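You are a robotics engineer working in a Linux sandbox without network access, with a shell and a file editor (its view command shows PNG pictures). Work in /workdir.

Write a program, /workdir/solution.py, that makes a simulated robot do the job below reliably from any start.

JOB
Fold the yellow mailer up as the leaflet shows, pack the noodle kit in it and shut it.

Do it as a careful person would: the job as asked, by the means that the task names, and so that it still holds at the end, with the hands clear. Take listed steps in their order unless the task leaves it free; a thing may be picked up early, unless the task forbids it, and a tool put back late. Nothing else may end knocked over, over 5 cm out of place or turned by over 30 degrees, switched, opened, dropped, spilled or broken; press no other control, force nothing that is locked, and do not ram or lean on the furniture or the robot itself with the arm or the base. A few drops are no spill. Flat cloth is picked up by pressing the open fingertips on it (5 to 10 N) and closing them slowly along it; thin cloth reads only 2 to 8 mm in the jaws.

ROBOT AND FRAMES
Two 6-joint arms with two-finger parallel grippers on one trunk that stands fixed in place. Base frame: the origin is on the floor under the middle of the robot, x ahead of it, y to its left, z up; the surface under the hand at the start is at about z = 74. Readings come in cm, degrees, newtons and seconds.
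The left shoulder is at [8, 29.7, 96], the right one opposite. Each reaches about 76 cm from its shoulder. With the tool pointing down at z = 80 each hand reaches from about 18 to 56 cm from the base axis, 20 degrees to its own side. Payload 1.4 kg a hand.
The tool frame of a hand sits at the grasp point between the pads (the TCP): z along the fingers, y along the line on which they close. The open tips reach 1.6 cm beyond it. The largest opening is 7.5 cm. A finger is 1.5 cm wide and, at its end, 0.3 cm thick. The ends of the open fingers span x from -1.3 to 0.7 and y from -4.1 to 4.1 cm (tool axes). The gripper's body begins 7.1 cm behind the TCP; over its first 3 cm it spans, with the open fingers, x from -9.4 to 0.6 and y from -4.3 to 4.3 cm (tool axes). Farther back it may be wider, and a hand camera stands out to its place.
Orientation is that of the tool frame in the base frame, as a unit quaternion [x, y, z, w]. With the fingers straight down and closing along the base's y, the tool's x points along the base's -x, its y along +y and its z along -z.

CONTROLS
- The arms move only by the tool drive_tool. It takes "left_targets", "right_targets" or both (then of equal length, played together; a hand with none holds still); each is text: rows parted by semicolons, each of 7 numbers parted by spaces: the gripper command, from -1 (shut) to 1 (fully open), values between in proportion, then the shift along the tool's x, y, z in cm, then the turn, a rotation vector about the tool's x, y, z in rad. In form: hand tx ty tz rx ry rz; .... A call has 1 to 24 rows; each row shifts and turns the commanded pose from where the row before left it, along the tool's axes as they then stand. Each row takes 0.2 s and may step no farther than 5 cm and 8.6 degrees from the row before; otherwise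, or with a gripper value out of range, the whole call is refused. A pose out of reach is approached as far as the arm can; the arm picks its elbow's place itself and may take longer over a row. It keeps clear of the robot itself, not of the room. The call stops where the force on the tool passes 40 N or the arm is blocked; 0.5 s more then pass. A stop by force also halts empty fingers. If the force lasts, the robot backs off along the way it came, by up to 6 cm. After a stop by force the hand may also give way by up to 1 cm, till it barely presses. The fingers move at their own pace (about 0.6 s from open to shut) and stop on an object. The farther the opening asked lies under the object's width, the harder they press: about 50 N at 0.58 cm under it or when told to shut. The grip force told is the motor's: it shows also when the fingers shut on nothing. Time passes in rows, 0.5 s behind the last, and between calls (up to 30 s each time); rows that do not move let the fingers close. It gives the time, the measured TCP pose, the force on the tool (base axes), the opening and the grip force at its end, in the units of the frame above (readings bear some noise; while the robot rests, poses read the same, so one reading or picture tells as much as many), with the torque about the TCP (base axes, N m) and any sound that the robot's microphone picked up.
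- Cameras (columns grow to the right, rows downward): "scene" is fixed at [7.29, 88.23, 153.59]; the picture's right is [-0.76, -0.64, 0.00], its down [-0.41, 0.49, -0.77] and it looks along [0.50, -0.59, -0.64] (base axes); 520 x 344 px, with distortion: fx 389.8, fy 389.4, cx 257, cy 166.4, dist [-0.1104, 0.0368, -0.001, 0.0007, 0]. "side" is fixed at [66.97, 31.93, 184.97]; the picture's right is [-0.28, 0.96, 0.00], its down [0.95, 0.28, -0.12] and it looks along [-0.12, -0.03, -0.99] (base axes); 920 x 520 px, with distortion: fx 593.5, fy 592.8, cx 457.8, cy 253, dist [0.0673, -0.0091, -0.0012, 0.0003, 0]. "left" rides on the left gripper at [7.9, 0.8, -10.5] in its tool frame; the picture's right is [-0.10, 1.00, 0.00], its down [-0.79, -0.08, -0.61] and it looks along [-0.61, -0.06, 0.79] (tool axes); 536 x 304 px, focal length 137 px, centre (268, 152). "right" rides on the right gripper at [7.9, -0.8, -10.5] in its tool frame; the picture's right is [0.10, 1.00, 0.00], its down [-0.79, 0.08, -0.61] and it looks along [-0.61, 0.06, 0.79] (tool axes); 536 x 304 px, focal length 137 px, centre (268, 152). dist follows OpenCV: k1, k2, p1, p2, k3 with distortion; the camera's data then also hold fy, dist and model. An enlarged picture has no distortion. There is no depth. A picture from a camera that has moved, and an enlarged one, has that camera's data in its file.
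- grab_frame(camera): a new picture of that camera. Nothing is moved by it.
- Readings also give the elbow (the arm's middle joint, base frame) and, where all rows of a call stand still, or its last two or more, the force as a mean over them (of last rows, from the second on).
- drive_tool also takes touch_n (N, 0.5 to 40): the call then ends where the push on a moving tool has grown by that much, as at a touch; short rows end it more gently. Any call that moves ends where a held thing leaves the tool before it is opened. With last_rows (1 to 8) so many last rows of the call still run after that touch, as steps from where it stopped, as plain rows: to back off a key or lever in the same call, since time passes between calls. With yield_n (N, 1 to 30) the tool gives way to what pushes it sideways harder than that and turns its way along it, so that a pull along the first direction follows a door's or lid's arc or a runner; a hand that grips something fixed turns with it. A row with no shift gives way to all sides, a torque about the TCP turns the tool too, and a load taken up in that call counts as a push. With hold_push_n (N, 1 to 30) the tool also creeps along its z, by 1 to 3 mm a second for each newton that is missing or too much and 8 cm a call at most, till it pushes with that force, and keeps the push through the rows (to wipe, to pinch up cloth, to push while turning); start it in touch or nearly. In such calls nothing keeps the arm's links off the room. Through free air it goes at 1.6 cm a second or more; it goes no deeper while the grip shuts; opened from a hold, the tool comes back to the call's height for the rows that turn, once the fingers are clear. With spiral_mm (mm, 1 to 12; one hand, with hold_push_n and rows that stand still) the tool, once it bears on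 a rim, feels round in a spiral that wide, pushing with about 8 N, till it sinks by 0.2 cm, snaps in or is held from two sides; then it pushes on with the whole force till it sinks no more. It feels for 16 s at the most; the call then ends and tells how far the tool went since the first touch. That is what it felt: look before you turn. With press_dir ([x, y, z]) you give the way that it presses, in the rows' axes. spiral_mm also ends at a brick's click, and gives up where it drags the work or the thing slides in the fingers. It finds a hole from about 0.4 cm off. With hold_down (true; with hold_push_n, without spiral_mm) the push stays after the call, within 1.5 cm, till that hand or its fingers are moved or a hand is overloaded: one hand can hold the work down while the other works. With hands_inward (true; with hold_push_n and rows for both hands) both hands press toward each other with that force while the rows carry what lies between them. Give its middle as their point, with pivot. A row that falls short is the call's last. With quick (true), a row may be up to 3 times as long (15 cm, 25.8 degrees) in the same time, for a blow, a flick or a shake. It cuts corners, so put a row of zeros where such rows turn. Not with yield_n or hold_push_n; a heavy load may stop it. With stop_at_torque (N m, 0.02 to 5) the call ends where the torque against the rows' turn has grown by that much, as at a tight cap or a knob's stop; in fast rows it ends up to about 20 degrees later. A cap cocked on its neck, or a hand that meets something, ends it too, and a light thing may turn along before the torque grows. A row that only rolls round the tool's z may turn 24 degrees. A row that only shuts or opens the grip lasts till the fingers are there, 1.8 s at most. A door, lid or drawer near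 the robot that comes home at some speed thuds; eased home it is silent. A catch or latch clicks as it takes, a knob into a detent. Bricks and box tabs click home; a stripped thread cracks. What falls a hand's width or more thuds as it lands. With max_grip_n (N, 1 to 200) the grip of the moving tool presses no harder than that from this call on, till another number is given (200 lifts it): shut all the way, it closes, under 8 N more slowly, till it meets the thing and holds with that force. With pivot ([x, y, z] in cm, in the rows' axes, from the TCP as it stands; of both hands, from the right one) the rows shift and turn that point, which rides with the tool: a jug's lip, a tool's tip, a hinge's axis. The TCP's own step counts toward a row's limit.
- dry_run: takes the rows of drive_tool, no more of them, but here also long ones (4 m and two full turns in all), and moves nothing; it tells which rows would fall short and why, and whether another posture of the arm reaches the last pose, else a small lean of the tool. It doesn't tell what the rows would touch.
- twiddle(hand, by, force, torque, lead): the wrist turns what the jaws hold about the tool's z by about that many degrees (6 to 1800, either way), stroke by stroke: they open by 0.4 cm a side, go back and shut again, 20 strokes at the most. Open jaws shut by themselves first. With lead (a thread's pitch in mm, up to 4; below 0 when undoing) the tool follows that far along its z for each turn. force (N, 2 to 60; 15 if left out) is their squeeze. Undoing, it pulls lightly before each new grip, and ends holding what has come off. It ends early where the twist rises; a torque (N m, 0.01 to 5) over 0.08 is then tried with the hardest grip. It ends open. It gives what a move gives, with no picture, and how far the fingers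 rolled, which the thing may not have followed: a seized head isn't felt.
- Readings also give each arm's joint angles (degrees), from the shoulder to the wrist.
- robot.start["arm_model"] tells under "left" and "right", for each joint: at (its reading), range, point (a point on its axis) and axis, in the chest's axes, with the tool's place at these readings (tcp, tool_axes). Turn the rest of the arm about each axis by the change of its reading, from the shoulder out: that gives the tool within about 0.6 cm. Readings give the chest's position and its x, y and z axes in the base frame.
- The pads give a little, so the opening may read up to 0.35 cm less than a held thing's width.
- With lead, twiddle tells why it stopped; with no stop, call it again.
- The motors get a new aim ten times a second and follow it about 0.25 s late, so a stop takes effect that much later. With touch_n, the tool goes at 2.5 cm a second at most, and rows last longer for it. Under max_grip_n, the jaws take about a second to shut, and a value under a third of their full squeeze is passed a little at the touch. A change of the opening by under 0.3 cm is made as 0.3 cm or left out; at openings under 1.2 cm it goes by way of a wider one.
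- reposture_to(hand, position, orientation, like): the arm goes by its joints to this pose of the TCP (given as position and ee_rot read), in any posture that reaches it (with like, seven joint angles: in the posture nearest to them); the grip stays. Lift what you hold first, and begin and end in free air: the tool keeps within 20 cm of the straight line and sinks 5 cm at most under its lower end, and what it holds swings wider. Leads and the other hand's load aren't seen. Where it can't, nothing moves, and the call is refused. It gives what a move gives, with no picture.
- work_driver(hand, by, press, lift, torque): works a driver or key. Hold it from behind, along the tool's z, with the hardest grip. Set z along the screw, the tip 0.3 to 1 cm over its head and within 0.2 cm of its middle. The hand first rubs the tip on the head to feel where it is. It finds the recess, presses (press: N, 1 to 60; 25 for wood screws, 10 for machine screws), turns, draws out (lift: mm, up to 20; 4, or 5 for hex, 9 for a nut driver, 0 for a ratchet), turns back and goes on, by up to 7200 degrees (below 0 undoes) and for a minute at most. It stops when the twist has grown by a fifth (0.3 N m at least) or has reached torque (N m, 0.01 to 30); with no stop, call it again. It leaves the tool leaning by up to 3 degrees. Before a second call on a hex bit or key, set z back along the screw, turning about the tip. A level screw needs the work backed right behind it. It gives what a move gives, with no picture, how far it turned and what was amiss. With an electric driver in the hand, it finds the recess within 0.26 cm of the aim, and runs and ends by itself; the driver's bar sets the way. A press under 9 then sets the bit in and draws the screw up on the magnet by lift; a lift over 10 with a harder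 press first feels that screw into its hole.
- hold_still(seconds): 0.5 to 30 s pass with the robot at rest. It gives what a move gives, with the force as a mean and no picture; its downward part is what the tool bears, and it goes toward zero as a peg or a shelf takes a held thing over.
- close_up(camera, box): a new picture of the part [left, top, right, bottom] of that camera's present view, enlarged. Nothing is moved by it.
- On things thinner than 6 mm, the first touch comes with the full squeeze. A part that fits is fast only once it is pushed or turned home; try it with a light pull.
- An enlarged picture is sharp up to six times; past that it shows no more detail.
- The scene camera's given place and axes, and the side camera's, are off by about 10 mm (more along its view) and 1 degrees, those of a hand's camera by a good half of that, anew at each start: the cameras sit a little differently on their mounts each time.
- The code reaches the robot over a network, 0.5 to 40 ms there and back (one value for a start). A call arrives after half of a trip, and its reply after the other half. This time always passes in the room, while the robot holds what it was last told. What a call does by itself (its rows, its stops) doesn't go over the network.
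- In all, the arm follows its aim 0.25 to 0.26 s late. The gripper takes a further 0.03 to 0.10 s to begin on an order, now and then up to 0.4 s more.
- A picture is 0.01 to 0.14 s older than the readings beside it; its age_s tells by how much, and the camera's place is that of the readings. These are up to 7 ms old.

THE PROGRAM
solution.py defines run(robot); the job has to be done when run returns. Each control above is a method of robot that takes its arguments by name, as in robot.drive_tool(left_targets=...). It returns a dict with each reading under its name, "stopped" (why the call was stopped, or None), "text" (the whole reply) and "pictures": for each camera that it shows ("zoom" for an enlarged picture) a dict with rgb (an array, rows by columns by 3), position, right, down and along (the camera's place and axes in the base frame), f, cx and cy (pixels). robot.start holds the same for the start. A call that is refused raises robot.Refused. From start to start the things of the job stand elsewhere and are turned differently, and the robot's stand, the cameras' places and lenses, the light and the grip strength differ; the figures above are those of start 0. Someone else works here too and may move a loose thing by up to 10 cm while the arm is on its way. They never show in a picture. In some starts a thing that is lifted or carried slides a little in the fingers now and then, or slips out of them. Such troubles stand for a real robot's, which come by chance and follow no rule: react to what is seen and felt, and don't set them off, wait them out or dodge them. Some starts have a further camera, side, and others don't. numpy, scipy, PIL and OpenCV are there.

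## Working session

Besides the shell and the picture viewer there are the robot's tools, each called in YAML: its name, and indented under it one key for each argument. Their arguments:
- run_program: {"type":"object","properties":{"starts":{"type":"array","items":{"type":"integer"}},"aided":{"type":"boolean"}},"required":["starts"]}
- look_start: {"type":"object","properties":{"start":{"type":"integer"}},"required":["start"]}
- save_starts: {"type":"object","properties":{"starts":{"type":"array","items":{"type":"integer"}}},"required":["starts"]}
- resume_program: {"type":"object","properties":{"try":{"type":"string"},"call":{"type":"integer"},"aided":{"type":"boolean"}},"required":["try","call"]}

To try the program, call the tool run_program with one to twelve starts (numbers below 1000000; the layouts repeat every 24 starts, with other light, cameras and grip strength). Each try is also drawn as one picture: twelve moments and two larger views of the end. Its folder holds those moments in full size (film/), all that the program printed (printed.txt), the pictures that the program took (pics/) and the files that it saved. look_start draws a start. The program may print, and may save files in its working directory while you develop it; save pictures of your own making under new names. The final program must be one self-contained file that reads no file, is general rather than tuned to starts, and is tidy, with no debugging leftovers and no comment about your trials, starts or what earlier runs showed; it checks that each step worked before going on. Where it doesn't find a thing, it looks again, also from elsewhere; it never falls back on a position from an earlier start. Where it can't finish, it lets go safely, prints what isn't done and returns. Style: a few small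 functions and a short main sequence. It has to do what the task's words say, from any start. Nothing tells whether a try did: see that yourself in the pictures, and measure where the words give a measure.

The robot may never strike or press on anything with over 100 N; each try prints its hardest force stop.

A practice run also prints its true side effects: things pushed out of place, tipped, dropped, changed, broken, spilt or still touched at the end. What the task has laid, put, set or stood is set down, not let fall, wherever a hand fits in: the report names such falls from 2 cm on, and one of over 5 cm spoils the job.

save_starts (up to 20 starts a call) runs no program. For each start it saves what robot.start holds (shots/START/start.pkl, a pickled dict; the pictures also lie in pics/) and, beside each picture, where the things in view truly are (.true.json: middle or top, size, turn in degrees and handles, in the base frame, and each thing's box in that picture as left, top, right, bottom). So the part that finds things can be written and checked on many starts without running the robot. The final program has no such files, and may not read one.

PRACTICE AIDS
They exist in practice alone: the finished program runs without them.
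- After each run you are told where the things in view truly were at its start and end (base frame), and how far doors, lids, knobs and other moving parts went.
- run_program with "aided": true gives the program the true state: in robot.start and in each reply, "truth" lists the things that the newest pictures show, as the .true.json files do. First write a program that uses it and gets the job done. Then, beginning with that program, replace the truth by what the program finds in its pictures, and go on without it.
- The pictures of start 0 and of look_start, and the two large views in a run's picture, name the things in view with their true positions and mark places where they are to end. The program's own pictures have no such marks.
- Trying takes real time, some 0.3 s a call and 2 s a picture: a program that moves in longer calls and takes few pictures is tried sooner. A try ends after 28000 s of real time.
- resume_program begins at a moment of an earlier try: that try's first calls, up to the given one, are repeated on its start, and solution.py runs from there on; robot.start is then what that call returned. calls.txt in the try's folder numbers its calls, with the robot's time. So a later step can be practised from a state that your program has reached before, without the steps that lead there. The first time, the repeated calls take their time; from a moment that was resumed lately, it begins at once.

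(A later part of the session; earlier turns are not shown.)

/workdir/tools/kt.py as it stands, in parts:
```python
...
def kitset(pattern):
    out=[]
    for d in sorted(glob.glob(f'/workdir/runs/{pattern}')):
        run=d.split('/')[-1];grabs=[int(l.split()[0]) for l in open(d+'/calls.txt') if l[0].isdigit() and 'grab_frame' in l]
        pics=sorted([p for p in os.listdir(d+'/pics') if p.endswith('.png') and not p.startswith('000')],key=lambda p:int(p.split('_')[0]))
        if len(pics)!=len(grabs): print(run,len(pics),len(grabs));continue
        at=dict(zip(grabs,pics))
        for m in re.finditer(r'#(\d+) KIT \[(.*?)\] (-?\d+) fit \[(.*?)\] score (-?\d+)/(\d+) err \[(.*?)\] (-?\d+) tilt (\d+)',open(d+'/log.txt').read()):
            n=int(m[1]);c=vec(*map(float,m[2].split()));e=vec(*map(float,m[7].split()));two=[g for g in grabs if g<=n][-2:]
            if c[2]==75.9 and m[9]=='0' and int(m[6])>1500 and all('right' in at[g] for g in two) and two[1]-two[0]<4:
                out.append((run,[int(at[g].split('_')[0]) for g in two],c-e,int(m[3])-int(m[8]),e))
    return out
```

View /workdir/v/a.png

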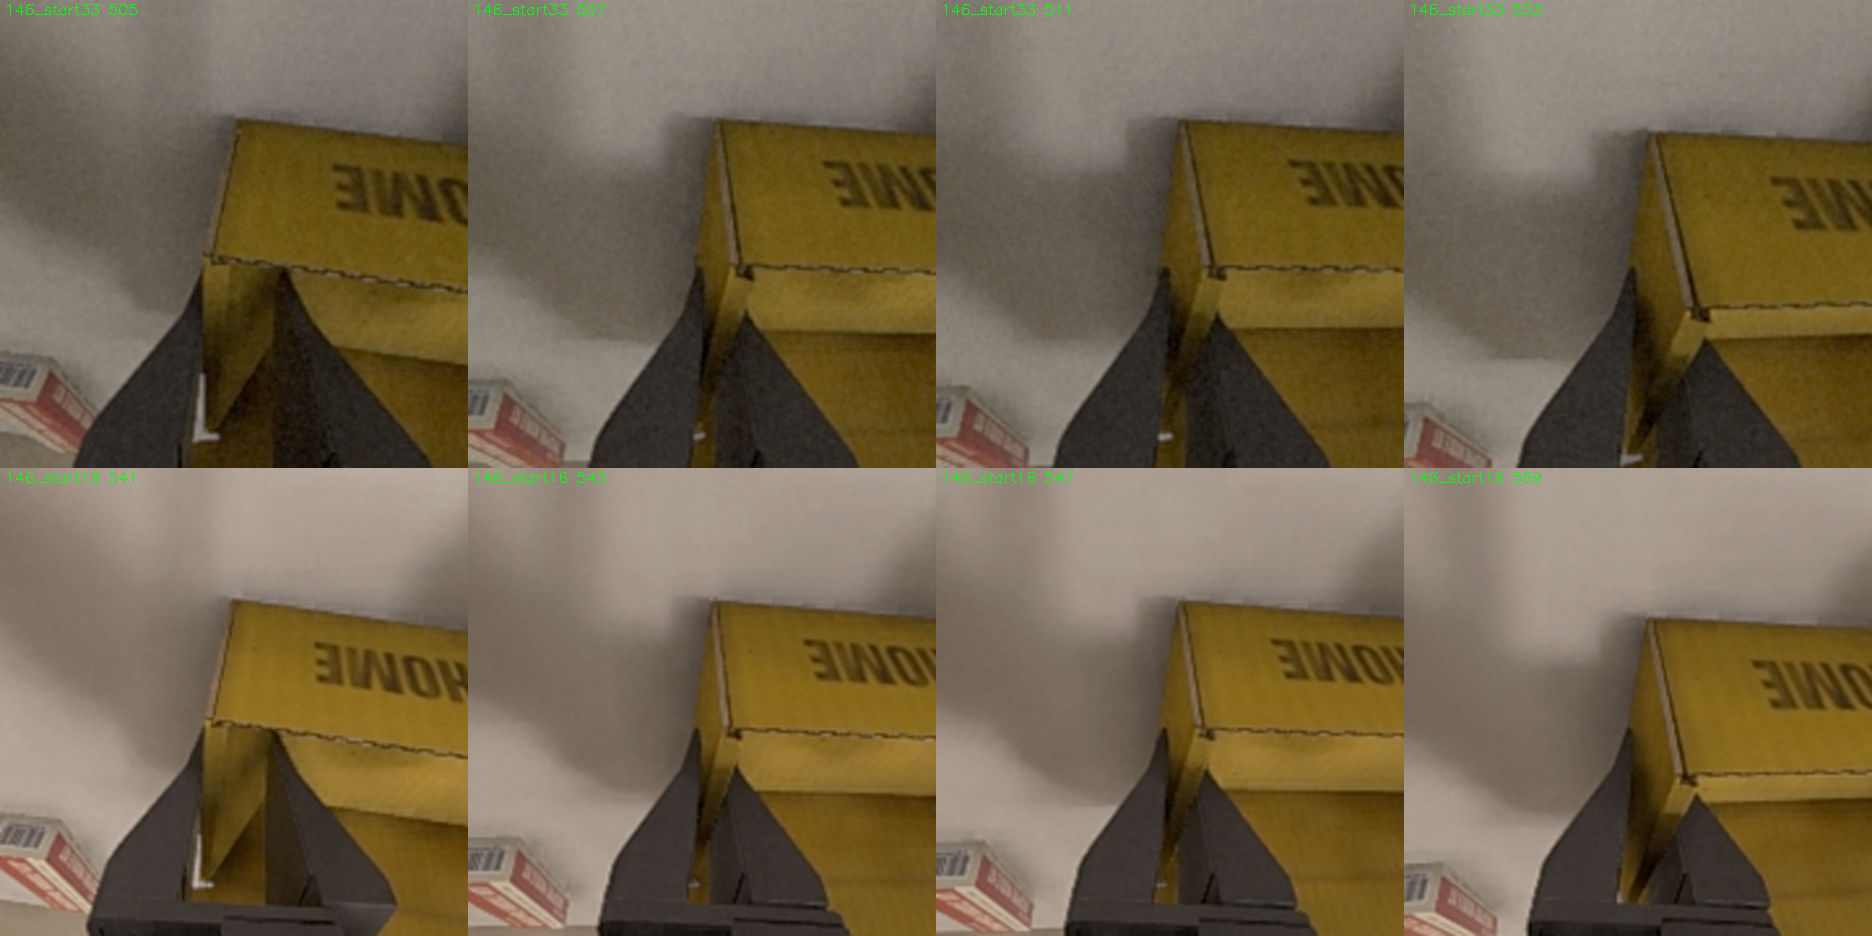

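```bash
cd /workdir && for d in runs/14[056]_*; do grep -H pried $d/log.txt | head -6 | sed 's/runs\///; s/\/log.txt//; s/M([^)]*)//' | cut -c1-130; done | grep -v 146_start26 | awk '{$2="";print}' | sed 's/[LR][BF]*[a-z][a-z]=[-0-9]* //g' | head -70; sed -n '/== pack/,/== right wing/p' runs/146_start31/log.txt | sed 's/ [LR][BF]ea=[0-9]*\/[0-9]*?//g'| cut -c1-220
```

```text
140_start1:#126  45 3 2.5 table -0.11: ba=38 fr=34 | r(2.5 -7.9 13.5) lag(0.2 1.8 -0.1) F(-1 -5 3)
140_start10:#181  45 3 2.5 table -0.10: ba=43 fr=10 | r(3.1 -9.1 13.5) lag(0.1 2.6 -0.1) F(-1 -7 4)
140_start10:#226  60 8 2.8 table -0.12: ba=41 fr=42 | r(3.1 -6.7 13.4) lag(-0.1 0.5 -0.1) F(-1 -2 -0)
140_start10:#236  75 5 2.2 table -0.08: ba=39 | r(2.9 -7.0 13.6) lag(0.1 0.5 -0.2) F(-1 -2 -1)
140_start10:#247  45 3 2.5 table -0.11: | r(3.0 -6.7 13.5) lag(0.0 0.4 -0.2) F(-1 -2 -1)
140_start10:#258  60 8 2.8 table -0.09: fr=46 | r(2.9 -6.4 13.6) lag(0.1 0.4 -0.2) F(-1 -3 -1)
140_start11:#213  45 3 2.5 table -0.13: ba=42 fr=11 | r(2.8 -9.1 13.5) lag(0.1 2.5 -0.1) F(-1 -7 5)
140_start12:#145  45 3 2.5 table -0.29: ba=41 fr=14 | r(2.6 -8.7 13.2) lag(0.2 2.5 0.0) F(-2 -7 6)
140_start3:#183  45 3 2.5 table -0.20: ba=42 fr=12 | r(2.6 -8.8 13.4) lag(0.1 2.6 -0.1) F(-1 -8 4)
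140_start6:#166  45 3 2.5 table -0.07: ba=41 fr=12 | r(3.0 -8.9 13.6) lag(0.0 2.7 -0.2) F(-2 -7 5)
140_start8:#177  45 3 2.5 table 0.05: ba=42 fr=13 | r(2.7 -8.8 13.6) lag(0.3 2.5 -0.1) F(-1 -8 5)
140_start9:#221  45 3 2.5 table -0.00: ba=44 fr=12 | r(3.1 -8.6 13.8) lag(0.0 2.2 -0.3) F(-2 -7 4)
145_start13:#154  45 3 2.5 table -0.08: ba=42 fr=12 | r(2.6 -8.8 13.6) lag(0.5 2.6 -0.2) F(-2 -9 5)
145_start14:#229  45 3 2.5 table -0.07: ba=43 fr=14 | r(2.9 -8.7 13.7) lag(0.0 2.4 -0.3) F(-1 -7 4)
145_start15:#201  45 3 2.5 table -0.19: ba=40 fr=23 | r(3.0 -8.2 13.5) lag(0.1 2.4 -0.2) F(-2 -7 4)
145_start16:#163  45 3 2.5 table -0.15: ba=42 fr=12 | r(2.9 -9.2 13.3) lag(-0.0 2.6 -0.0) F(-2 -7 4)
145_start17:#146  45 3 2.5 table -0.01: ba=2 | r(3.2 -4.7 13.5) lag(-0.3 0.1 -0.0) F(-2 -1 1)
145_start17:#156  60 8 2.8 table -0.00: ba=44 fr=13 | r(2.8 -8.7 13.8) lag(0.1 2.7 -0.3) F(-2 -7 5)
145_start18:#190  45 3 2.5 table -0.24: ba=41 fr=13 | r(2.9 -8.9 13.3) lag(0.0 2.7 -0.1) F(-1 -8 6)
145_start19:#180  45 3 2.5 table 0.03: ba=43 fr=12 | r(2.8 -8.7 13.8) lag(0.0 2.5 -0.3) F(-1 -6 5)
145_start24:#283  45 3 2.5 table -0.09: ba=42 fr=11 | r(2.7 -9.0 13.6) lag(0.2 2.7 -0.2) F(-1 -7 4)
145_start31:#162  45 3 2.5 table -0.09: ba=41 fr=14 | r(2.8 -9.0 13.4) lag(0.1 2.8 -0.0) F(-1 -8 6)
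145_start5:#161  45 3 2.5 table -0.19: ba=40 fr=14 | r(2.9 -9.0 13.3) lag(-0.0 2.7 0.0) F(-0 -8 5)
146_start14:#218  45 3 2.5 table -0.16: ba=42 fr=12 | r(2.8 -8.7 13.6) lag(0.1 2.7 -0.3) F(-1 -8 6)
146_start16:#205  45 3 2.5 table -0.12: ba=42 fr=13 | r(2.8 -9.2 13.5) lag(0.1 2.9 -0.1) F(0 -7 6)
146_start18:#192  45 3 2.5 table -0.19: ba=41 fr=13 | r(3.1 -8.8 13.3) lag(-0.1 2.6 -0.0) F(-0 -8 6)
146_start25:#128  45 3 2.5 table -0.08: ba=34 fr=48 | r(2.9 -7.1 13.6) lag(0.0 1.1 -0.2) F(-2 -3 1)
146_start27:#187  45 3 2.5 table -0.17: ba=42 fr=12 | r(2.8 -8.9 13.4) lag(-0.0 2.6 -0.1) F(0 -6 5)
146_start28:#183  45 3 2.5 table -0.13: ba=33 fr=51 | r(3.1 -6.5 13.4) lag(0.2 1.1 -0.1) F(-3 -4 0)
146_start30:#183  45 3 2.5 table -0.04: ba=42 fr=13 | r(3.0 -8.8 13.7) lag(0.1 2.6 -0.3) F(-1 -7 5)
146_start31:#181  45 3 2.5 table -0.08: ba=42 fr=11 | r(3.1 -9.0 13.6) lag(-0.1 2.5 -0.2) F(-2 -7 4)
146_start31:#224  60 8 2.8 table -0.05: ba=40 fr=47 | r(3.3 -6.3 13.5) lag(-0.3 0.3 -0.1) F(-1 -2 -2)
146_start31:#235  75 5 2.2 table -0.12: fr=44 | r(3.2 -6.7 13.4) lag(-0.2 0.3 -0.0) F(-2 -2 0)
146_start31:#246  45 3 2.5 table -0.06: fr=46 | r(3.3 -6.4 13.4) lag(-0.3 0.1 0.1) F(-3 -2 -2)
146_start31:#256  60 8 2.8 table -0.04: fr=49 | r(3.4 -6.1 13.4) lag(-0.3 0.1 -0.0) F(-2 -2 -0)
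146_start32:#179  45 3 2.5 table -0.01: ba=41 fr=15 | r(3.2 -8.7 13.6) lag(-0.0 2.5 -0.2) F(-2 -8 5)
146_start33:#165  45 3 2.5 table -0.13: ba=41 fr=13 | r(2.8 -8.8 13.5) lag(0.2 2.7 -0.1) F(-1 -8 4)
146_start34:#183  45 3 2.5 table -0.02: ba=43 fr=13 | r(2.9 -8.7 13.8) lag(0.1 2.5 -0.3) F(-1 -8 5)
== pack @601 t=1080
#604 wings pinched: M(41.9 0.6 -86 0) Rwi=3 li=1  | l(-13.2 7.1 13.8) lag(-0.1 0.1 -0.3) F(1 -2 -0) w0.15 | r(13.3 6.5 13.7) lag(-0.0 -0.5 -0.2) F(0 2 0) w0.15
#607 wings in: M(42.0 0.5 -85 0) Lwi=95 Rwi=103  | l(-9.4 3.5 13.7) lag(0.1 0.1 -0.5) F(-1 -1 1) w0.15 | r(8.9 3.4 13.6) lag(0.0 -1.0 -0.4) F(1 -0 3) w0.15
#612 LOOK 0.94 (41.9 0.4 -85) err(0.0 -0.1 0.0) Lri=92/88 Lwi=54/53 Rwi=56/58
== wings @612 t=1103
#618 LOOK 0.95 (41.6 0.1 -90) err(0.1 0.0 -1.1) Lri=93/88
#622 pressed: M(41.6 0.2 -89 0) Lwi=53 Rwi=154  | r(6.8 6.1 13.4) lag(-0.2 -0.6 -0.0) F(2 -1 1) w1.89
#628 LOOK 0.94 (41.7 0.2 -89) err(0.1 0.0 -0.1) Lri=92/88 Rwi=90/91
== right wing @628 t=1140
```

```bash
cd /workdir; ls; wc -l src/*.py; cat mk.sh final.sh
```

```text
__pycache__
exp.py
exp_chain.py
exp_keep.py
final.sh
log.txt
mk.sh
pics
runs
shots
solution.py
src
src_133
src_140
src_145
start0
t.py
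tools
v
  114 src/dev.py
   20 src/frame.py
  164 src/looks.py
  318 src/motion.py
  639 src/steps.py
  394 src/steps_089.py
  225 src/vision.py
 1874 total
#!/bin/bash
# usage: mk.sh [UNTIL] [trydir:afterstage ...]   (resumes at the stage that follows afterstage)
cd /workdir; cat src/motion.py src/frame.py src/vision.py src/looks.py src/steps.py src/dev.py exp.py > solution.py
echo "UNTIL='$1'" >> solution.py; shift
python3 - "$@" >> solution.py <<'PY'
import sys,glob,re,base64,os
R={}
for arg in sys.argv[1:]:
    run,after=arg.split(':')
    for d in sorted(glob.glob(f'runs/{run}*')):
        n=len([l for l in open(d+'/calls.txt') if l[0].isdigit()]) ;log=open(d+'/log.txt').read()
        for m in re.finditer(r'== %s @(\d+) t=(\d+)'%after,log):
            R[int(m[2])]=after,base64.b64encode(open(f'{d}/cp{m[1]}.pkl','rb').read()).decode()
            c=[l.split() for l in open(d+'/calls.txt') if l[0].isdigit()]
            base=re.search(r'^BASE (\d+)',log,re.M)
            near=[x[0] for x in c if abs(float(x[1])-int(m[2]))<.6]
            print(d,after,'rel',m[1],'t',m[2],'calls at that time',near,file=sys.stderr)
print(f'RESUME={R!r}')
PY
python3 -m py_compile solution.py
#!/bin/bash
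cd /workdir; cat src/motion.py src/frame.py src/vision.py src/looks.py src/steps.py | grep -v '#dev' > solution.py; python3 -m py_compile solution.py; wc -l solution.py
```

```bash
cd /workdir; cat src/steps.py
```

```text
# ---- Holding and moving ----

FLAT_HOME, HOME, KIT_REST = Frame(41, 1, 2), Frame(42, 0, -90), Frame(67, -25, 185)


def let_go(arms, hands=HANDS):
    """Opens the jaws on whatever they hold and draws back the hands that are down."""
    for hand in hands:
        pose = arms.pose(hand)
        if np.linalg.norm(pose[0][:2] - HOME.place[:2]) < 22 or pose[0][2] < TABLE_Z + 10:
            with suppress(Trouble):
                arms.move(hand, [(*pose, min(WIDEST, arms.width(hand) + 2)), pose, lifted(backed(pose, 7), 3)], step=2)


@contextmanager
def drawing_back(arms, hand):
    """In trouble this hand goes first, while the other still holds the mailer."""
    try:
        yield
    except Trouble:
        let_go(arms, [hand])
        raise


@contextmanager
def holding_down(arms, hand, pose, force, height, aside=(0, 0, 0)):
    """The shut fingertips press on a place meanwhile. They come down and leave a little aside of it."""
    arms.gap[hand] = 0
    arms.travel({hand: (pose[0] + aside + 2 * UP, pose[1])}, height)
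    touch = arms.feel_down({hand: lifted(pose, 1)})[hand]
    note('touch', hand, round(touch[0][2] - pose[0][2], 2))  #dev
    arms.move(hand, [loaded(hand, touch, -force * UP)], step=1)
    with drawing_back(arms, other(hand)):
        yield
    arms.move(hand, [lifted(touch, .5), lifted(touch, 6), (touch[0] + aside + 10 * UP, touch[1])])


def shut_on_card(arms, hand, poses):
    arms.move(hand, [*poses, (*poses[-1], 0), poses[-1], poses[-1]], max_grip_n=25)
    if not .04 < arms.width(hand) < .5:
        raise Trouble('the jaws did not get the card')


def pinch(arms, hand, poses, depth, height, gap):
    """Comes down over an upright panel and shuts the jaws on it at the last of the poses."""
    arms.gap[hand] = gap
    arms.travel({hand: backed(poses[0], depth)}, height)
    shut_on_card(arms, hand, poses)


def release(arms, hand, pose):
    arms.move(hand, [pose, (*lifted(pose, .2), 3), lifted(pose, .2), lifted(pose, 8)], step=2)


@contextmanager
def holding_wall(mailer, hand, lean=0):
    """Pinches the front wall, slides the mailer to where both hands reach all of it, and bears down meanwhile."""
    def grip(f):
        out = SIDE[hand] * f.x
        return f.at(5 * SIDE[hand], -6.6 + 3 * sin(lean), 3), tool_axes(out, 18 * out + lean * f.y)

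    arms, start = mailer.arms, mailer.frame
    entry = grip(start)[0] - .6 * start.y, grip(start)[1]
    pinch(arms, hand, [entry, grip(start)], 6, OVER_LID if start.local(arms.aim(hand)[0])[1] > 0 else 12, 4.6)
    legs = 2 + int(abs(wrap(start.yaw - HOME.yaw)) / 15)
    arms.move(hand, [lifted(grip(start.toward(HOME, share)), .15) for share in np.linspace(0, 1, legs)], step=1.5)
    arms.move(hand, [loaded(hand, grip(HOME), -12 * UP)], step=1)
    mailer.frame = HOME
    with drawing_back(arms, other(hand)):
        yield mailer.look(hands=[other(hand)])
    release(arms, hand, grip(HOME))


def bring_home(mailer):
    """Slides the tray back if it has strayed. Gives its frame."""
    f = mailer.frame
    if np.linalg.norm(f.place - HOME.place) > 3.5 or abs(wrap(f.yaw - HOME.yaw)) > 10:
        with holding_wall(mailer, 'left' if f.place[1] > 0 else 'right'):
            pass
        mailer.look()
    return mailer.frame


def drag_blank(arms, start, goal):
    """Draws the flat blank over the table by a fingertip of each hand."""
    middle, way = start.toward(goal, .5), [start.toward(goal, share) for share in np.linspace(0, 1, 7)]

    def path(hand, height):
        spot = middle.local(middle.place + (0, -10 * SIDE[hand], height))
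        return leaning(hand, lambda lean: [(f.at(*spot), tool_axes(turn(UP, f.yaw - middle.yaw) @ toward_shoulder(hand, middle.at(*spot)),
                                                                   lean * toward_shoulder(hand, f.at(*spot)))) for f in way], 10)

    arms.gap.update(left=0, right=0)
    arms.travel({hand: lifted(path(hand, 0)[0], 2) for hand in HANDS}, 8)
    touch = arms.feel_down({hand: lifted(path(hand, 0)[0], 1) for hand in HANDS})
    note('touch', *[round(touch[h][0][2] - TABLE_Z, 2) for h in HANDS])  #dev
    paths = {hand: path(hand, touch[hand][0][2] - TABLE_Z) for hand in HANDS}
    arms.move_both({hand: [loaded(hand, pose, -7 * UP) for pose in paths[hand]] for hand in HANDS}, step=1.5)
    for _ in range(3):
        short = {hand: (paths[hand][-1][0] - arms.pose(hand)[0]) * (1, 1, 0) for hand in HANDS}
        arms.move_both({hand: [(arms.aim(hand)[0] + short[hand], arms.aim(hand)[1])] for hand in HANDS}, step=1)
    angles(arms, 'dragged', hands=HANDS)  #dev
    arms.move_both({hand: [arms.pose(hand), lifted(arms.pose(hand), 5)] for hand in HANDS}, step=1.5)


def place_blank(mailer):
    """Brings the blank before the robot with its lid to the left, on a track that keeps the lid clear of all else."""
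    def track(yaw):
        return Frame(*FLAT_HOME.place[:2] + (np.interp(yaw, (30, 60), (0, 8)), .5 * max(0, -100 - yaw)), yaw)

    for _ in range(12):
        f = mailer.look()
        yaw = wrap(f.yaw)
        off, askew = np.linalg.norm(track(yaw).place - f.place), yaw - FLAT_HOME.yaw
        if off < 2 and abs(askew) < 6:
            return
        goal = track(yaw if off > 8 else yaw - np.clip(askew + 3 * np.sign(askew), -45, 45))
        note('drag to', goal.place[:2], round(goal.yaw))  #dev
        drag_blank(mailer.arms, f, f.toward(goal, min(1, 20 / max(1, off))))
    raise Trouble('the blank would not slide into place')


# ---- Folding the tray ----

class Crease:
    """A crease on the table and the way that its panel swings."""

    def __init__(self, place, inward):
        self.place, self.inward = place, inward
        self.along = np.cross(UP, inward)
        self.along *= -np.sign(self.along[0])

    def at(self, radius, angle):
        return self.place + radius * (sin(angle) * UP - cos(angle) * self.inward)

    def angle(self, point):
        return np.degrees(np.arctan2((point - self.place)[2], (self.place - point) @ self.inward))

    def axes(self, lean, tilt=15):
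        """A tool whose jaws close across the crease and that leans outward and a little toward the robot."""
        return tool_axes(self.along, -lean * self.inward) @ turn((0, 1, 0), -tilt)


WALL, BASE, LID = 6.2, 13.2, 24.7
PRIES = cycle([(45, 3, 2.5), (60, 8, 2.8), (75, 5, 2.2)])


def pry(arms, hand, crease, width):
    """Takes the flat blank up about a crease: the fingertips push against its edge and carry it up.
    Where they lose the edge, they try with another twist, lean and push."""
    for twist, lean, push in islice(PRIES, 4):
        axes = tool_axes(crease.along * cos(twist) + crease.inward * sin(twist), 9 * crease.along + lean * crease.inward)
        arms.gap[hand] = 0
        arms.travel({hand: (crease.at(width + 1.8, 0) + 2 * UP, axes)}, 4)
        table = arms.feel_down({hand: (crease.at(width + 1.8, 0) + UP, axes)})[hand][0][2] - TABLE_Z
        edge = lambda angle, inside: (crease.at(width, angle) + inside * crease.inward + table * UP, axes)
        arms.move(hand, [edge(-1.2, -1.8), edge(-1.2, push)], step=.7)
        arms.move(hand, [edge(angle, push) for angle in (*np.arange(-.6, 3.1, .6), *range(5, 45, 3))])
        angles(arms, 'pried %d %d %.1f table %.2f' % (twist, lean, push, table), hands=[hand])  #dev
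        kept = arms.lag(hand) @ crease.inward > .6
        if kept:
            arms.wait(5)
        arms.move(hand, [edge(40, -2), edge(25, -5)], step=2)
        if kept:
            return
    raise Trouble('the edge of the blank could not be lifted')


def get_under(arms, hand, crease, width):
    """Puts the fingertips under a panel that has been pried up and stays a little raised."""
    outside, under = ((crease.at(radius, 0) + 1.2 * UP, crease.axes(63)) for radius in (width + 3, width - 1.5))
    arms.gap[hand] = 0
    arms.travel({hand: outside}, 5)
    arms.move(hand, [under], step=2)
    angles(arms, 'under', hands=[hand])  #dev


def sweep(arms, hand, crease, stations):
    """Pushes a panel up from below by stations of (radius, angle, lean)."""
    arms.push(hand, [(crease.at(radius, angle), crease.axes(lean)) for radius, angle, lean in stations], step=1.5)
    angles(arms, 'swept', hands=[hand])  #dev


def overfold(arms, hand, crease, lean):
    """Presses a wall far in and keeps it there till the crease has set."""
    for angle in range(136, 161, 2):
        arms.move(hand, [(crease.at(4.3, angle), crease.axes(lean))])
        if crease.angle(arms.pose(hand)[0]) > 141:
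            break
    arms.wait(25)
    angles(arms, 'over %d tip %d' % (angle, crease.angle(arms.pose(hand)[0])), hands=[hand])  #dev
    arms.move(hand, [(crease.at(4.3, angle), crease.axes(min(55, 170 - angle))) for angle in range(130, 69, -20)]
              + [(crease.at(14, 35), crease.axes(45))], step=1.5)


def bracing_base(mailer, height, aside):
    f = mailer.frame
    return holding_down(mailer.arms, 'left', (f.at(0, 1.8), tool_axes(-f.x, -38 * f.x - 8 * f.y)), 16, height, -aside * f.y)


def front_crease(f):
    return Crease(f.at(3.5, -6.6), f.y)


def raise_ends(mailer):
    """Bends the back and the front crease so far that both ends of the blank stay off the table."""
    place_blank(mailer)
    arms, f = mailer.arms, mailer.frame
    with holding_down(arms, 'left', (f.at(3, 9.7), tool_axes(-f.x, 42 * f.y)), 18, 10):
        pry(arms, 'right', Crease(f.at(3, 6.6), f.y), BASE + WALL)
        get_under(arms, 'right', front_crease(f), WALL - 1.5)
    with bracing_base(mailer, 10, 0):
        sweep(arms, 'right', front_crease(f), [(4.3, 30, 62), (4.3, 60, 60)])
        arms.move('right', [(front_crease(f).at(10, 20), front_crease(f).axes(60))])


def fold_back_wall(mailer):
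    arms, f = mailer.arms, mailer.frame
    crease = Crease(f.at(0, 6.6), -f.y)
    with holding_down(arms, 'right', (f.at(0, -5), tool_axes(-f.x, -45 * f.y)), 18, 10):
        get_under(arms, 'left', crease, LID)
        sweep(arms, 'left', crease, [(22, 5, 64), (22, 15, 66), (22, 25, 68), (21, 38, 70), (18, 50, 72), (13, 65, 72), (11, 85, 68),
                                     (8, 100, 62), (4.6, 105, 58), (4.3, 120, 50)])
        overfold(arms, 'left', crease, 25)


def fold_front_wall(mailer):
    arms, crease = mailer.arms, front_crease(mailer.frame)
    with bracing_base(mailer, OVER_LID, 4):
        get_under(arms, 'right', crease, WALL)
        sweep(arms, 'right', crease, [(4.3, 42, 62), (4.3, 85, 55), (4.3, 115, 42)])
        overfold(arms, 'right', crease, 36)


# An ear is swept by rows of (radius, angle, height, lean, roll); a back ear is pushed low, lest its wall tip forward.
EAR_SWEEP = {'front': [(11, -22, 3.6, 44, 76), (7.5, -35, 2.4, 44, 76), (5, -42, 2.4, 44, 76), (4.2, -20, 2.4, 44, 76),
                       (4.2, 10, 2.4, 44, 76), (4.2, 40, 2.4, 44, 76), (4.2, 70, 2.4, 44, 76)],
             'back': [(10, -24, 3.6, 58, 0), (7.5, -38, 1.6, 58, 0), (5.6, -45, 1.5, 58, 0), (5, -20, 1.5, 58, 0),
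                      (4.8, 10, 1.6, 58, 0), (4.5, 40, 2.3, 55, 0), (4.3, 60, 2.6, 48, 20), (4.2, 80, 2.6, 44, 55)]}
EAR_OVERFOLD = [(4.2, 100, 2.4, 44, 74), (4.2, 120, 2.3, 40, 74), (4.2, 150, 1.9, 36, 74)]
EAR_RETREAT = [(4.2, 120, 2.1, 40, 74), (4.5, 100, 2.4, 44, 74), (5, 70, 2.4, 44, 74), (7, 40, 2.4, 44, 74), (11, 30, 4, 44, 74)]


def fold_ear(arms, hand, f, wall):
    out, end = SIDE[hand] * f.x, 1 if wall == 'back' else -1

    def at(radius, angle, height, lean, roll):
        return (f.at(SIDE[hand] * (10.3 + radius * cos(angle)), end * (6.9 - radius * sin(angle)), height),
                tool_axes(-out * sin(roll) - f.y * cos(roll), lean * out - (5 + 2 * end + 12 * cos(roll)) * f.y))

    arms.gap[hand] = 0
    arms.travel({hand: at(*EAR_SWEEP[wall][0])}, 9)
    arms.push(hand, [at(*row) for row in EAR_SWEEP[wall] + EAR_OVERFOLD], step=1.5)
    arms.wait(10)
    angles(arms, 'ear', hands=[hand])  #dev
    arms.move(hand, [at(*row) for row in EAR_RETREAT], step=2)


def fold_ears(mailer, hand):
    with holding_wall(mailer, other(hand), -3) as f:
        for wall in ('front', 'back'):
            fold_ear(mailer.arms, hand, f, wall)


def wing_grip(f, hand, wing, forward=0.):
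    """The jaws on a wing of the upright lid that is folded by so many degrees."""
    out = SIDE[hand] * f.x
    pose = f.at(13.3 * SIDE[hand], 6.6 - forward, 13.5), tool_axes(out, 46 * out)
    return swung(pose, f.at(9.76 * SIDE[hand], 6.6 - forward), -SIDE[hand] * UP, wing)


def stand_lid(mailer, hand):
    """Takes the lid by a wing, stands the back wall upright on its ears and bends the wing back out of the side's way."""
    arms, f = mailer.arms, mailer.frame
    behind = 14.5 * cos(mailer.folds['back'])
    pinch(arms, hand, [wing_grip(f, hand, 0, -behind), wing_grip(f, hand, 0)], 5, 17, WIDEST)
    angles(arms, 'wing held', hands=[hand])  #dev
    arms.move(hand, [wing_grip(f, hand, wing, .3) for wing in (0, -9, -18, -18, -18, -18)])
    angles(arms, 'wing back', hands=[hand])  #dev
    loose = wing_grip(f, hand, -5)
    arms.move(hand, [loose, (*loose, 4), backed(loose, 6)])
    angles(arms, 'stood', hands=[hand])  #dev


# The inner wall is rolled over by rows of (its angle from upright, the upper fingertip's radius, lean).
ROLL = [(20, 2.6, 60), (40, 2.8, 58), (60, 3.1, 55), (90, 3.5, 48), (120, 3.9, 36), (142, 4.1, 16), (158, 4.2, -9)]


def roll_over(arms, hand, root):
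    """The upper fingertip rolls the inner wall over while the lower one backs the outer wall. Gives the pose of the jaws, shut on both."""
    def fork(angle, radius, lean):
        inside = .4 * sin(angle / 2) + radius * sin(angle)
        gap = (inside + np.interp(angle, (20, 90), (.9, 0)) + 4 * max(0, -sin(lean))) / cos(lean)
        upper = root.place + inside * root.inward + (6.4 + radius * cos(angle)) * UP
        return upper - gap / 2 * (sin(lean) * UP + cos(lean) * root.inward), root.axes(lean), gap

    for row in ROLL:
        arms.push(hand, [fork(*row)], step=1, max_grip_n=30)
        angles(arms, str(row), hands=[hand], cam=hand)  #dev
    for _ in range(3):
        arms.move(hand, [(*fork(180, 3.9, lean)[:2], 0) for lean in (-9, -9, -9, -6, -3, 0, 2, 2)], step=1)
        angles(arms, 'shut', hands=[hand], cam=hand)  #dev
        if .45 < arms.width(hand) < .75:
            return arms.pose(hand)
    raise Trouble('an inner wall would not roll over')


# The inner wall is stroked down by rows of (depth, rocking angle, grip).
STROKES = [(.3, 0, 7), (.6, 0, 7), (.8, 0, 7), (1, -2.5, 7), (1.1, 2.5, 7), (1.2, -4, 7), (1.3, 4, 7),
           (1.5, 0, 12), (1.7, -2.5, 12), (1.8, 2.5, 12), (2, 0, 17), (2.1, -2.5, 17), (2.2, 2.5, 17)]


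def seat_tabs(arms, hand, pose, clicked):
    """Eases the grip on both walls of a side and strokes the inner one down, rocking a little, till its tabs click home."""
    for grip in (12, 7):
        arms.move(hand, [pose] * 5, max_grip_n=grip)
    for depth, rock, grip in STROKES:
        if clicked():
            break
        arms.move(hand, [swung(lifted(pose, -depth), pose[0], pose[1][:, 0], rock)] * 2, max_grip_n=grip)
        angles(arms, 'down %.1f' % depth, hands=[hand], cam=hand)  #dev
    release(arms, hand, arms.pose(hand))


def side_crease(f, hand):
    return Crease(f.at(10.6 * SIDE[hand], -2), -SIDE[hand] * f.x)


def raise_side(mailer, hand):
    """One hand tips the mailer up by its front wall, so that the other gets under a side and swings it up."""
    arms, holder = mailer.arms, other(hand)
    with holding_wall(mailer, holder) as f:
        root, bearing = side_crease(f, hand), arms.aim(holder)
        arms.move(holder, [lifted(arms.pose(holder), 4)], step=1.5)
        get_under(arms, hand, root, 12.6)
        arms.move(holder, [bearing], step=1.5)
        sweep(arms, hand, root, [(11.3, 20, 66), (11, 40, 68), (10, 60, 68), (8, 75, 65), (5, 80, 62)])
        arms.move(hand, [(root.at(15, 30), root.axes(62))])


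def roll_side(mailer, hand):
    """Swings a side up and rolls its inner wall over the ears into the slots."""
    arms, clicks = mailer.arms, mailer.arms.clicks
    with holding_wall(mailer, other(hand)) as f:
        stand_lid(mailer, hand)
        root = side_crease(f, hand)
        arms.gap[hand] = 0
        arms.travel({hand: (root.at(15, 10), root.axes(63))}, 13)
        sweep(arms, hand, root, [(9.5, 15, 63), (9.5, 38, 68), (5, 38, 66), (5, 60, 65), (5.2, 80, 62)])
        seat_tabs(arms, hand, roll_over(arms, hand, root), lambda: arms.clicks > clicks)


# ---- The kit ----

def kit_grip(kit, tilt):
    """The jaws close across the kit; the tool leans toward the kit's own x."""
    return kit.at(0, 0, 1.3), tool_axes(kit.x, tilt * kit.x)


def plan_kit_grip(kit, goal):
    """The kit, named from its better end, and the tool's tilt with which the right hand takes it to a goal; or None."""
    ends = sorted((Frame(*kit.place[:2], kit.yaw + half) for half in (0, 180)), key=lambda end: -end.x @ goal.x)
    for end, tilt in product(ends, (25, 35, 40)):
        way = [kit_grip(end.toward(goal, share), tilt) for share in np.linspace(0, 1, 5)]
        if min(slack('right', pose) for pose in way + [lifted(way[0], 7), lifted(way[-1], 7)]) > 6:
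            return end, tilt
    return None


def draw_kit(arms, kit):
    """Draws a kit that is out of the jaws' reach nearer, by a fingertip on the far side of its nearer end."""
    toward = toward_shoulder('right', kit.place)
    spot = kit.at(4.5 * np.sign(kit.x @ toward), -1.8 * kit.y @ toward, KIT_HEIGHT)
    pose = leaning('right', lambda lean: [(spot + height * UP, tool_axes(np.cross(UP, toward), lean * toward)) for height in (0, 3)], 40)[0]
    arms.gap['right'] = 0
    arms.travel({'right': lifted(pose, 2)}, 8)
    tip, axes = arms.feel_down({'right': lifted(pose, 1)})['right']
    arms.move('right', [loaded('right', (tip + way * toward, axes), -7 * UP) for way in np.arange(0, 10.1, .5)])
    angles(arms, 'drawn', hands=['right'])  #dev
    arms.move('right', [arms.pose('right'), lifted(arms.pose('right'), 8)])


def holds_kit(arms):
    return KIT_HEIGHT - .5 < arms.width('right') < KIT_WIDTH + .6


def grip_kit(arms, spot, goal):
    """Finds the kit and takes it in the right hand. Gives its frame and the tool's tilt."""
    for _ in range(6):
        kit = find_kit(arms, spot)
        spot, plan = kit.place, plan_kit_grip(kit, goal)
        if plan is None:
            draw_kit(arms, kit)
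            spot = spot + 10 * toward_shoulder('right', spot)
            continue
        grip = kit_grip(*plan)
        arms.gap['right'] = WIDEST
        arms.travel({'right': lifted(grip, 5)}, 10)
        if arms.lower('right', grip):
            arms.move('right', [grip, (*grip, 0), grip, grip], step=2, max_grip_n=12)
            angles(arms, 'kit gripped', hands=['right'])  #dev
            if holds_kit(arms):
                return plan
        leave_kit(arms)
    raise Trouble('the noodle kit could not be gripped')


def leave_kit(arms):
    pose = arms.aim('right')
    arms.move('right', [pose, (*lifted(pose, .1), WIDEST), lifted(pose, .1), lifted(pose, 10.5)], step=1.5)


def carry_kit(arms, kit, tilt, goal, height):
    arms.move('right', [lifted(kit_grip(kit.toward(goal, share), tilt), height) for share in np.linspace(0, 1, 5)], step=2)


def set_kit_aside(arms):
    """Clears the table for the blank. The kit is carried just above the table."""
    kit, tilt = grip_kit(arms, vec(50, -15, TABLE_Z), KIT_REST)
    carry_kit(arms, kit, tilt, KIT_REST, .9)
    arms.lower('right', kit_grip(KIT_REST, tilt))
    leave_kit(arms)


def kit_is_aside(arms):
    return np.linalg.norm(find_kit(arms, KIT_REST.place).place - KIT_REST.place) < 5


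def seen_hold(arms, hold):
    """The tool's pose in the frame of the held kit, which may have slid a little in the jaws."""
    guess = combined(arms.pose('right'), relative((np.zeros(3), np.eye(3)), hold))
    kit = holds_kit(arms) and match_kit([take_view(arms, 'right')], guess, (1, 0, 1, 8, 0), .2)
    if not kit or np.linalg.norm(kit[0] - guess[0]) > 3 or kit[1][:, 2] @ guess[1][:, 2] < cos(15):
        raise Trouble('the noodle kit has slipped')
    return relative(arms.pose('right'), kit)


def lower_into_tray(mailer, hold):
    """Takes the held kit in over the right side and down, with an eye on both the kit and the mailer."""
    def held_at(along, height):
        f = mailer.frame
        return combined((f.at(along, -.3, height), turn(f.x, 8) @ f.axes), seen)

    arms, seen = mailer.arms, hold
    for along in (24, -.4, -.4):
        mailer.look(hands=['left'])
        arms.move('right', [lifted(arms.aim('right'), max(0, TABLE_Z + 8 - arms.aim('right')[0][2])), held_at(along, 8.3)], step=2)
        seen = seen_hold(arms, hold)
    if not arms.lower('right', held_at(-.4, 1.5)):
        raise Trouble('the noodle kit does not go in')
    angles(arms, 'kit over', hands=['right']);true_kit(arms)  #dev
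    seen_hold(arms, hold)
    arms.lower('right', held_at(-.4, .3))


def pack_kit(mailer):
    arms, f = mailer.arms, bring_home(mailer)
    beside = Frame(*f.at(24, -1)[:2], f.yaw)
    kit, tilt = grip_kit(arms, KIT_REST.place, beside)
    carry_kit(arms, kit, tilt, beside, .9 if np.linalg.norm(kit.place - f.place) > 18 else 8)
    try:
        lower_into_tray(mailer, relative(kit_grip(kit, tilt), (kit.place, kit.axes)))
    except Trouble as trouble:
        note('  trouble, kit goes back:', trouble)  #dev
        arms.travel({'right': lifted(kit_grip(beside, tilt), 8)}, 15 if f.local(arms.aim('right')[0])[0] < 20 else 0)
        arms.lower('right', kit_grip(beside, tilt))
    leave_kit(arms)
    angles(arms, 'kit in', hands=['right']);true_kit(arms)  #dev


def kit_is_packed(mailer):
    arms, f = mailer.arms, mailer.look()
    for lean in (4, 18):
        arms.travel({'right': (f.at(0, -1.5, 13), tool_axes(f.x, lean * f.x - 10 * f.y))}, OVER_LID)
        kit = match_kit([take_view(arms, 'right')], (f.at(0, -.5), f.axes), (1, 1.5, 1, 8, 6))
        if kit and (np.abs(f.local(kit[0])) < (2.5, 4.5, 1.6)).all():
            stand_by(arms)
            return True
    return False


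# ---- The lid ----

def crease_wings(mailer):
    """Both hands pinch a wing and twist it forward."""
    def grip(hand, wing):
        return wing_grip(f, hand, wing)

    arms, f = mailer.arms, bring_home(mailer)
    arms.gap.update(left=6, right=6)
    arms.travel({hand: lifted(backed(grip(hand, 0), 3), 3) for hand in HANDS}, 19)
    arms.move_both({hand: [grip(hand, 0), (*grip(hand, 0), 0), grip(hand, 0)] for hand in HANDS}, max_grip_n=25)
    angles(arms, 'wings pinched', hands=HANDS)  #dev
    arms.move_both({hand: [lifted(grip(hand, wing), -.3) for wing in range(10, 101, 10)] for hand in HANDS})
    arms.wait(3)
    angles(arms, 'wings in', hands=HANDS)  #dev
    arms.move_both({hand: [grip(hand, 85), grip(hand, 70), grip(hand, 55), (*grip(hand, 55), 4), backed(grip(hand, 55), 6)] for hand in HANDS})


def press_wing(mailer, hand):
    """Folds a wing nearly flat against the lid, so that it springs back to about a right angle."""
    def jaws(x, behind, gap):
        return f.at(x * SIDE[hand], 6.6 + behind - gap / 2, 13.4), tool_axes(SIDE[hand] * f.x, 52 * SIDE[hand] * f.x), gap

    arms = mailer.arms
    with holding_wall(mailer, other(hand)) as f:
        arms.gap[hand] = 5
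        arms.travel({hand: jaws(17.5, 1.5, 5)}, 16)
        arms.move(hand, [jaws(*row) for row in [(13.5, 1.5, 5), (11.5, 1.2, 5), (10, .8, 4.7), (8.5, .5, 4), (6.5, .3, 3.2), (6.5, .1, 2)]], step=1)
        arms.wait(8)
        angles(arms, 'pressed', hands=[hand], cam=hand)  #dev
        arms.move(hand, [jaws(6.5, .8, 4), jaws(16.5, .8, 4)], step=2)


def crease_tuck(mailer):
    def grip(tuck, lid, sink=0.):
        pose = swung((f.at(1, 6.6, 20.9), tool_axes(f.x, 28 * f.x)), f.at(0, 6.6, 19.25), f.x, tuck)
        tip, axes = swung(lifted(pose, -sink), f.at(0, 6.6, 6.3), f.x, lid)
        return tip + trailing, axes

    arms, f, trailing = mailer.arms, bring_home(mailer), 0
    arms.gap['right'] = 6
    arms.travel({'right': backed(grip(15, 0), 5.5)}, OVER_LID)
    arms.move('right', [backed(grip(15, 0), 1)])
    trailing = arms.lag('right')
    shut_on_card(arms, 'right', [grip(15, 0)])
    angles(arms, 'tuck pinched', hands=['right'])  #dev
    arms.move('right', [grip(tuck, -tuck / 4.4, 1.2) for tuck in range(30, 111, 10)])
    arms.wait(10)
    angles(arms, 'tuck over', hands=['right'])  #dev
    arms.move('right', [grip(80, -5, .7), grip(60, 15, .7), grip(60, 5), (*grip(60, 5), 4), backed(grip(60, 5), 6)])


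def shut_lid(mailer):
    """Takes the lid's front crease between the fingertips, leads the tuck flap in behind the front wall,
    then presses the lid home with the rear fingertip."""
    def way(angle):
        return cos(angle) * UP - sin(angle) * f.y

    def astride(lid, tuck, spare=0.):
        lean = max(0, lid - 30)
        front = hinge + 12.95 * way(lid) + 3.5 * way(lid + tuck)
        gap = 3.5 * sin(tuck) / cos(lid - lean) + spare
        return front + gap / 2 * way(lean - 90), turn(f.x, lean) @ tool_axes(f.x, 35 * f.x), gap

    def on_lid(lid, lean=0, gap=WIDEST):
        return hinge + 9.2 * way(lid) - gap / 2 * way(lean - 90), turn(f.x, lean) @ tool_axes(f.x, 35 * f.x), gap

    arms, f = mailer.arms, bring_home(mailer) if mailer.folds.get('lid', 0) < 20 else mailer.frame
    hinge, lid, tuck = f.at(1.5, 6.6, 6.8), mailer.folds.get('lid', 0), mailer.folds['tuck']
    first = astride(lid, tuck, 1.5)
    arms.gap['right'] = first[2]
    arms.travel({'right': backed(first, 2)}, OVER_LID)
    rows = [(lid, tuck, 1.5), (min(lid, 55), max(tuck, 100), .7), (np.clip(lid, 15, 55), 112)]
    for row in rows + [(angle, 120) for angle in (30, 45, 55, 62, 69) if angle >= min(lid, 55)] + [(75, 115)]:
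        arms.follow('right', [astride(*row)], step=1, max_grip_n=15)
        angles(arms, str(np.round(row)), hands=['right'], cam='scene')  #dev
    arms.follow('right', [on_lid(76, 25, 4.8), on_lid(78)], step=1)
    angles(arms, 'opened', hands=['right'], cam='scene')  #dev
    trailing = arms.lag('right')
    for lid in range(82, 101, 2):
        tip, axes, _ = on_lid(lid)
        arms.move('right', [(tip + trailing, axes)], step=1)
        angles(arms, 'press %d' % lid, hands=['right'], cam='scene')  #dev
        if lid > 86 and arms.force('right')[2] > 10:
            break
    arms.wait(20)
    arms.move('right', [lifted(arms.aim('right'), 8)], step=1.5)


# ---- The job ----

def attempt(arms, what, step, done, tries=5):
    """Does a step until it is seen to have worked."""
    for _ in range(tries):
        try:
            step()
        except Trouble as trouble:
            note('  trouble in', what, trouble)  #dev
            let_go(arms)
        if done():
            return
    raise Trouble(what)


def fold(mailer, step, wanted, others=()):
    """Works on creases until each stands at its wanted angle at least. Others give meanwhile and come to about their angle."""
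    def done():
        mailer.look({**{name: least + 12 for name, least in wanted.items()}, **dict(others)})
        return all(mailer.folds[name] > least for name, least in wanted.items())

    attempt(mailer.arms, 'not folded: ' + ', '.join(wanted), step, done)


def lock_side(mailer, hand):
    def done():
        mailer.look({f'{hand} side': 90, f'{hand} rim': 88, f'{hand} liner': 92, 'back': 88})
        return mailer.arms.clicks > clicks

    clicks = mailer.arms.clicks
    attempt(mailer.arms, f'the {hand} side is not locked', partial(roll_side, mailer, hand), done)


def fold_tray(mailer):
    fold(mailer, partial(raise_ends, mailer), {'back': 4, 'front': 12})
    fold(mailer, partial(fold_back_wall, mailer), {'back': 72}, {'lid': 0, 'left back ear': -10, 'right back ear': -10})
    fold(mailer, partial(fold_front_wall, mailer), {'front': 68})
    for hand in HANDS[::-1]:
        fold(mailer, partial(fold_ears, mailer, hand), {f'{hand} front ear': 72, f'{hand} back ear': 72}, {'back': 80})
    for hand in HANDS:
        fold(mailer, partial(raise_side, mailer, hand), {f'{hand} side': 22}, {'back': 80})
    for hand in HANDS:
        lock_side(mailer, hand)


def fold_lid(mailer):
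    fold(mailer, partial(crease_wings, mailer), {'left wing': 38, 'right wing': 38})
    for hand in HANDS[::-1]:
        fold(mailer, partial(press_wing, mailer, hand), {f'{hand} wing': 77})
    fold(mailer, partial(crease_tuck, mailer), {'tuck': 45})
    fold(mailer, partial(shut_lid, mailer), {'lid': 80, 'tuck': 78})


def run(robot):
    arms = Arms(robot)
    try:
        mailer = Mailer(arms, calibrate(arms))
        mailer = resumed(mailer)  #dev
        attempt(arms, 'the noodle kit is in the way', partial(set_kit_aside, arms), partial(kit_is_aside, arms))
        fold_tray(mailer)
        attempt(arms, 'the noodle kit is not packed', partial(pack_kit, mailer), partial(kit_is_packed, mailer))
        fold_lid(mailer)
        print('The noodle kit is packed and the mailer is shut.')
    except Trouble as trouble:
        note('TROUBLE', trouble)  #dev
        let_go(arms)
        print(f'The job is not finished; {trouble}.')
```

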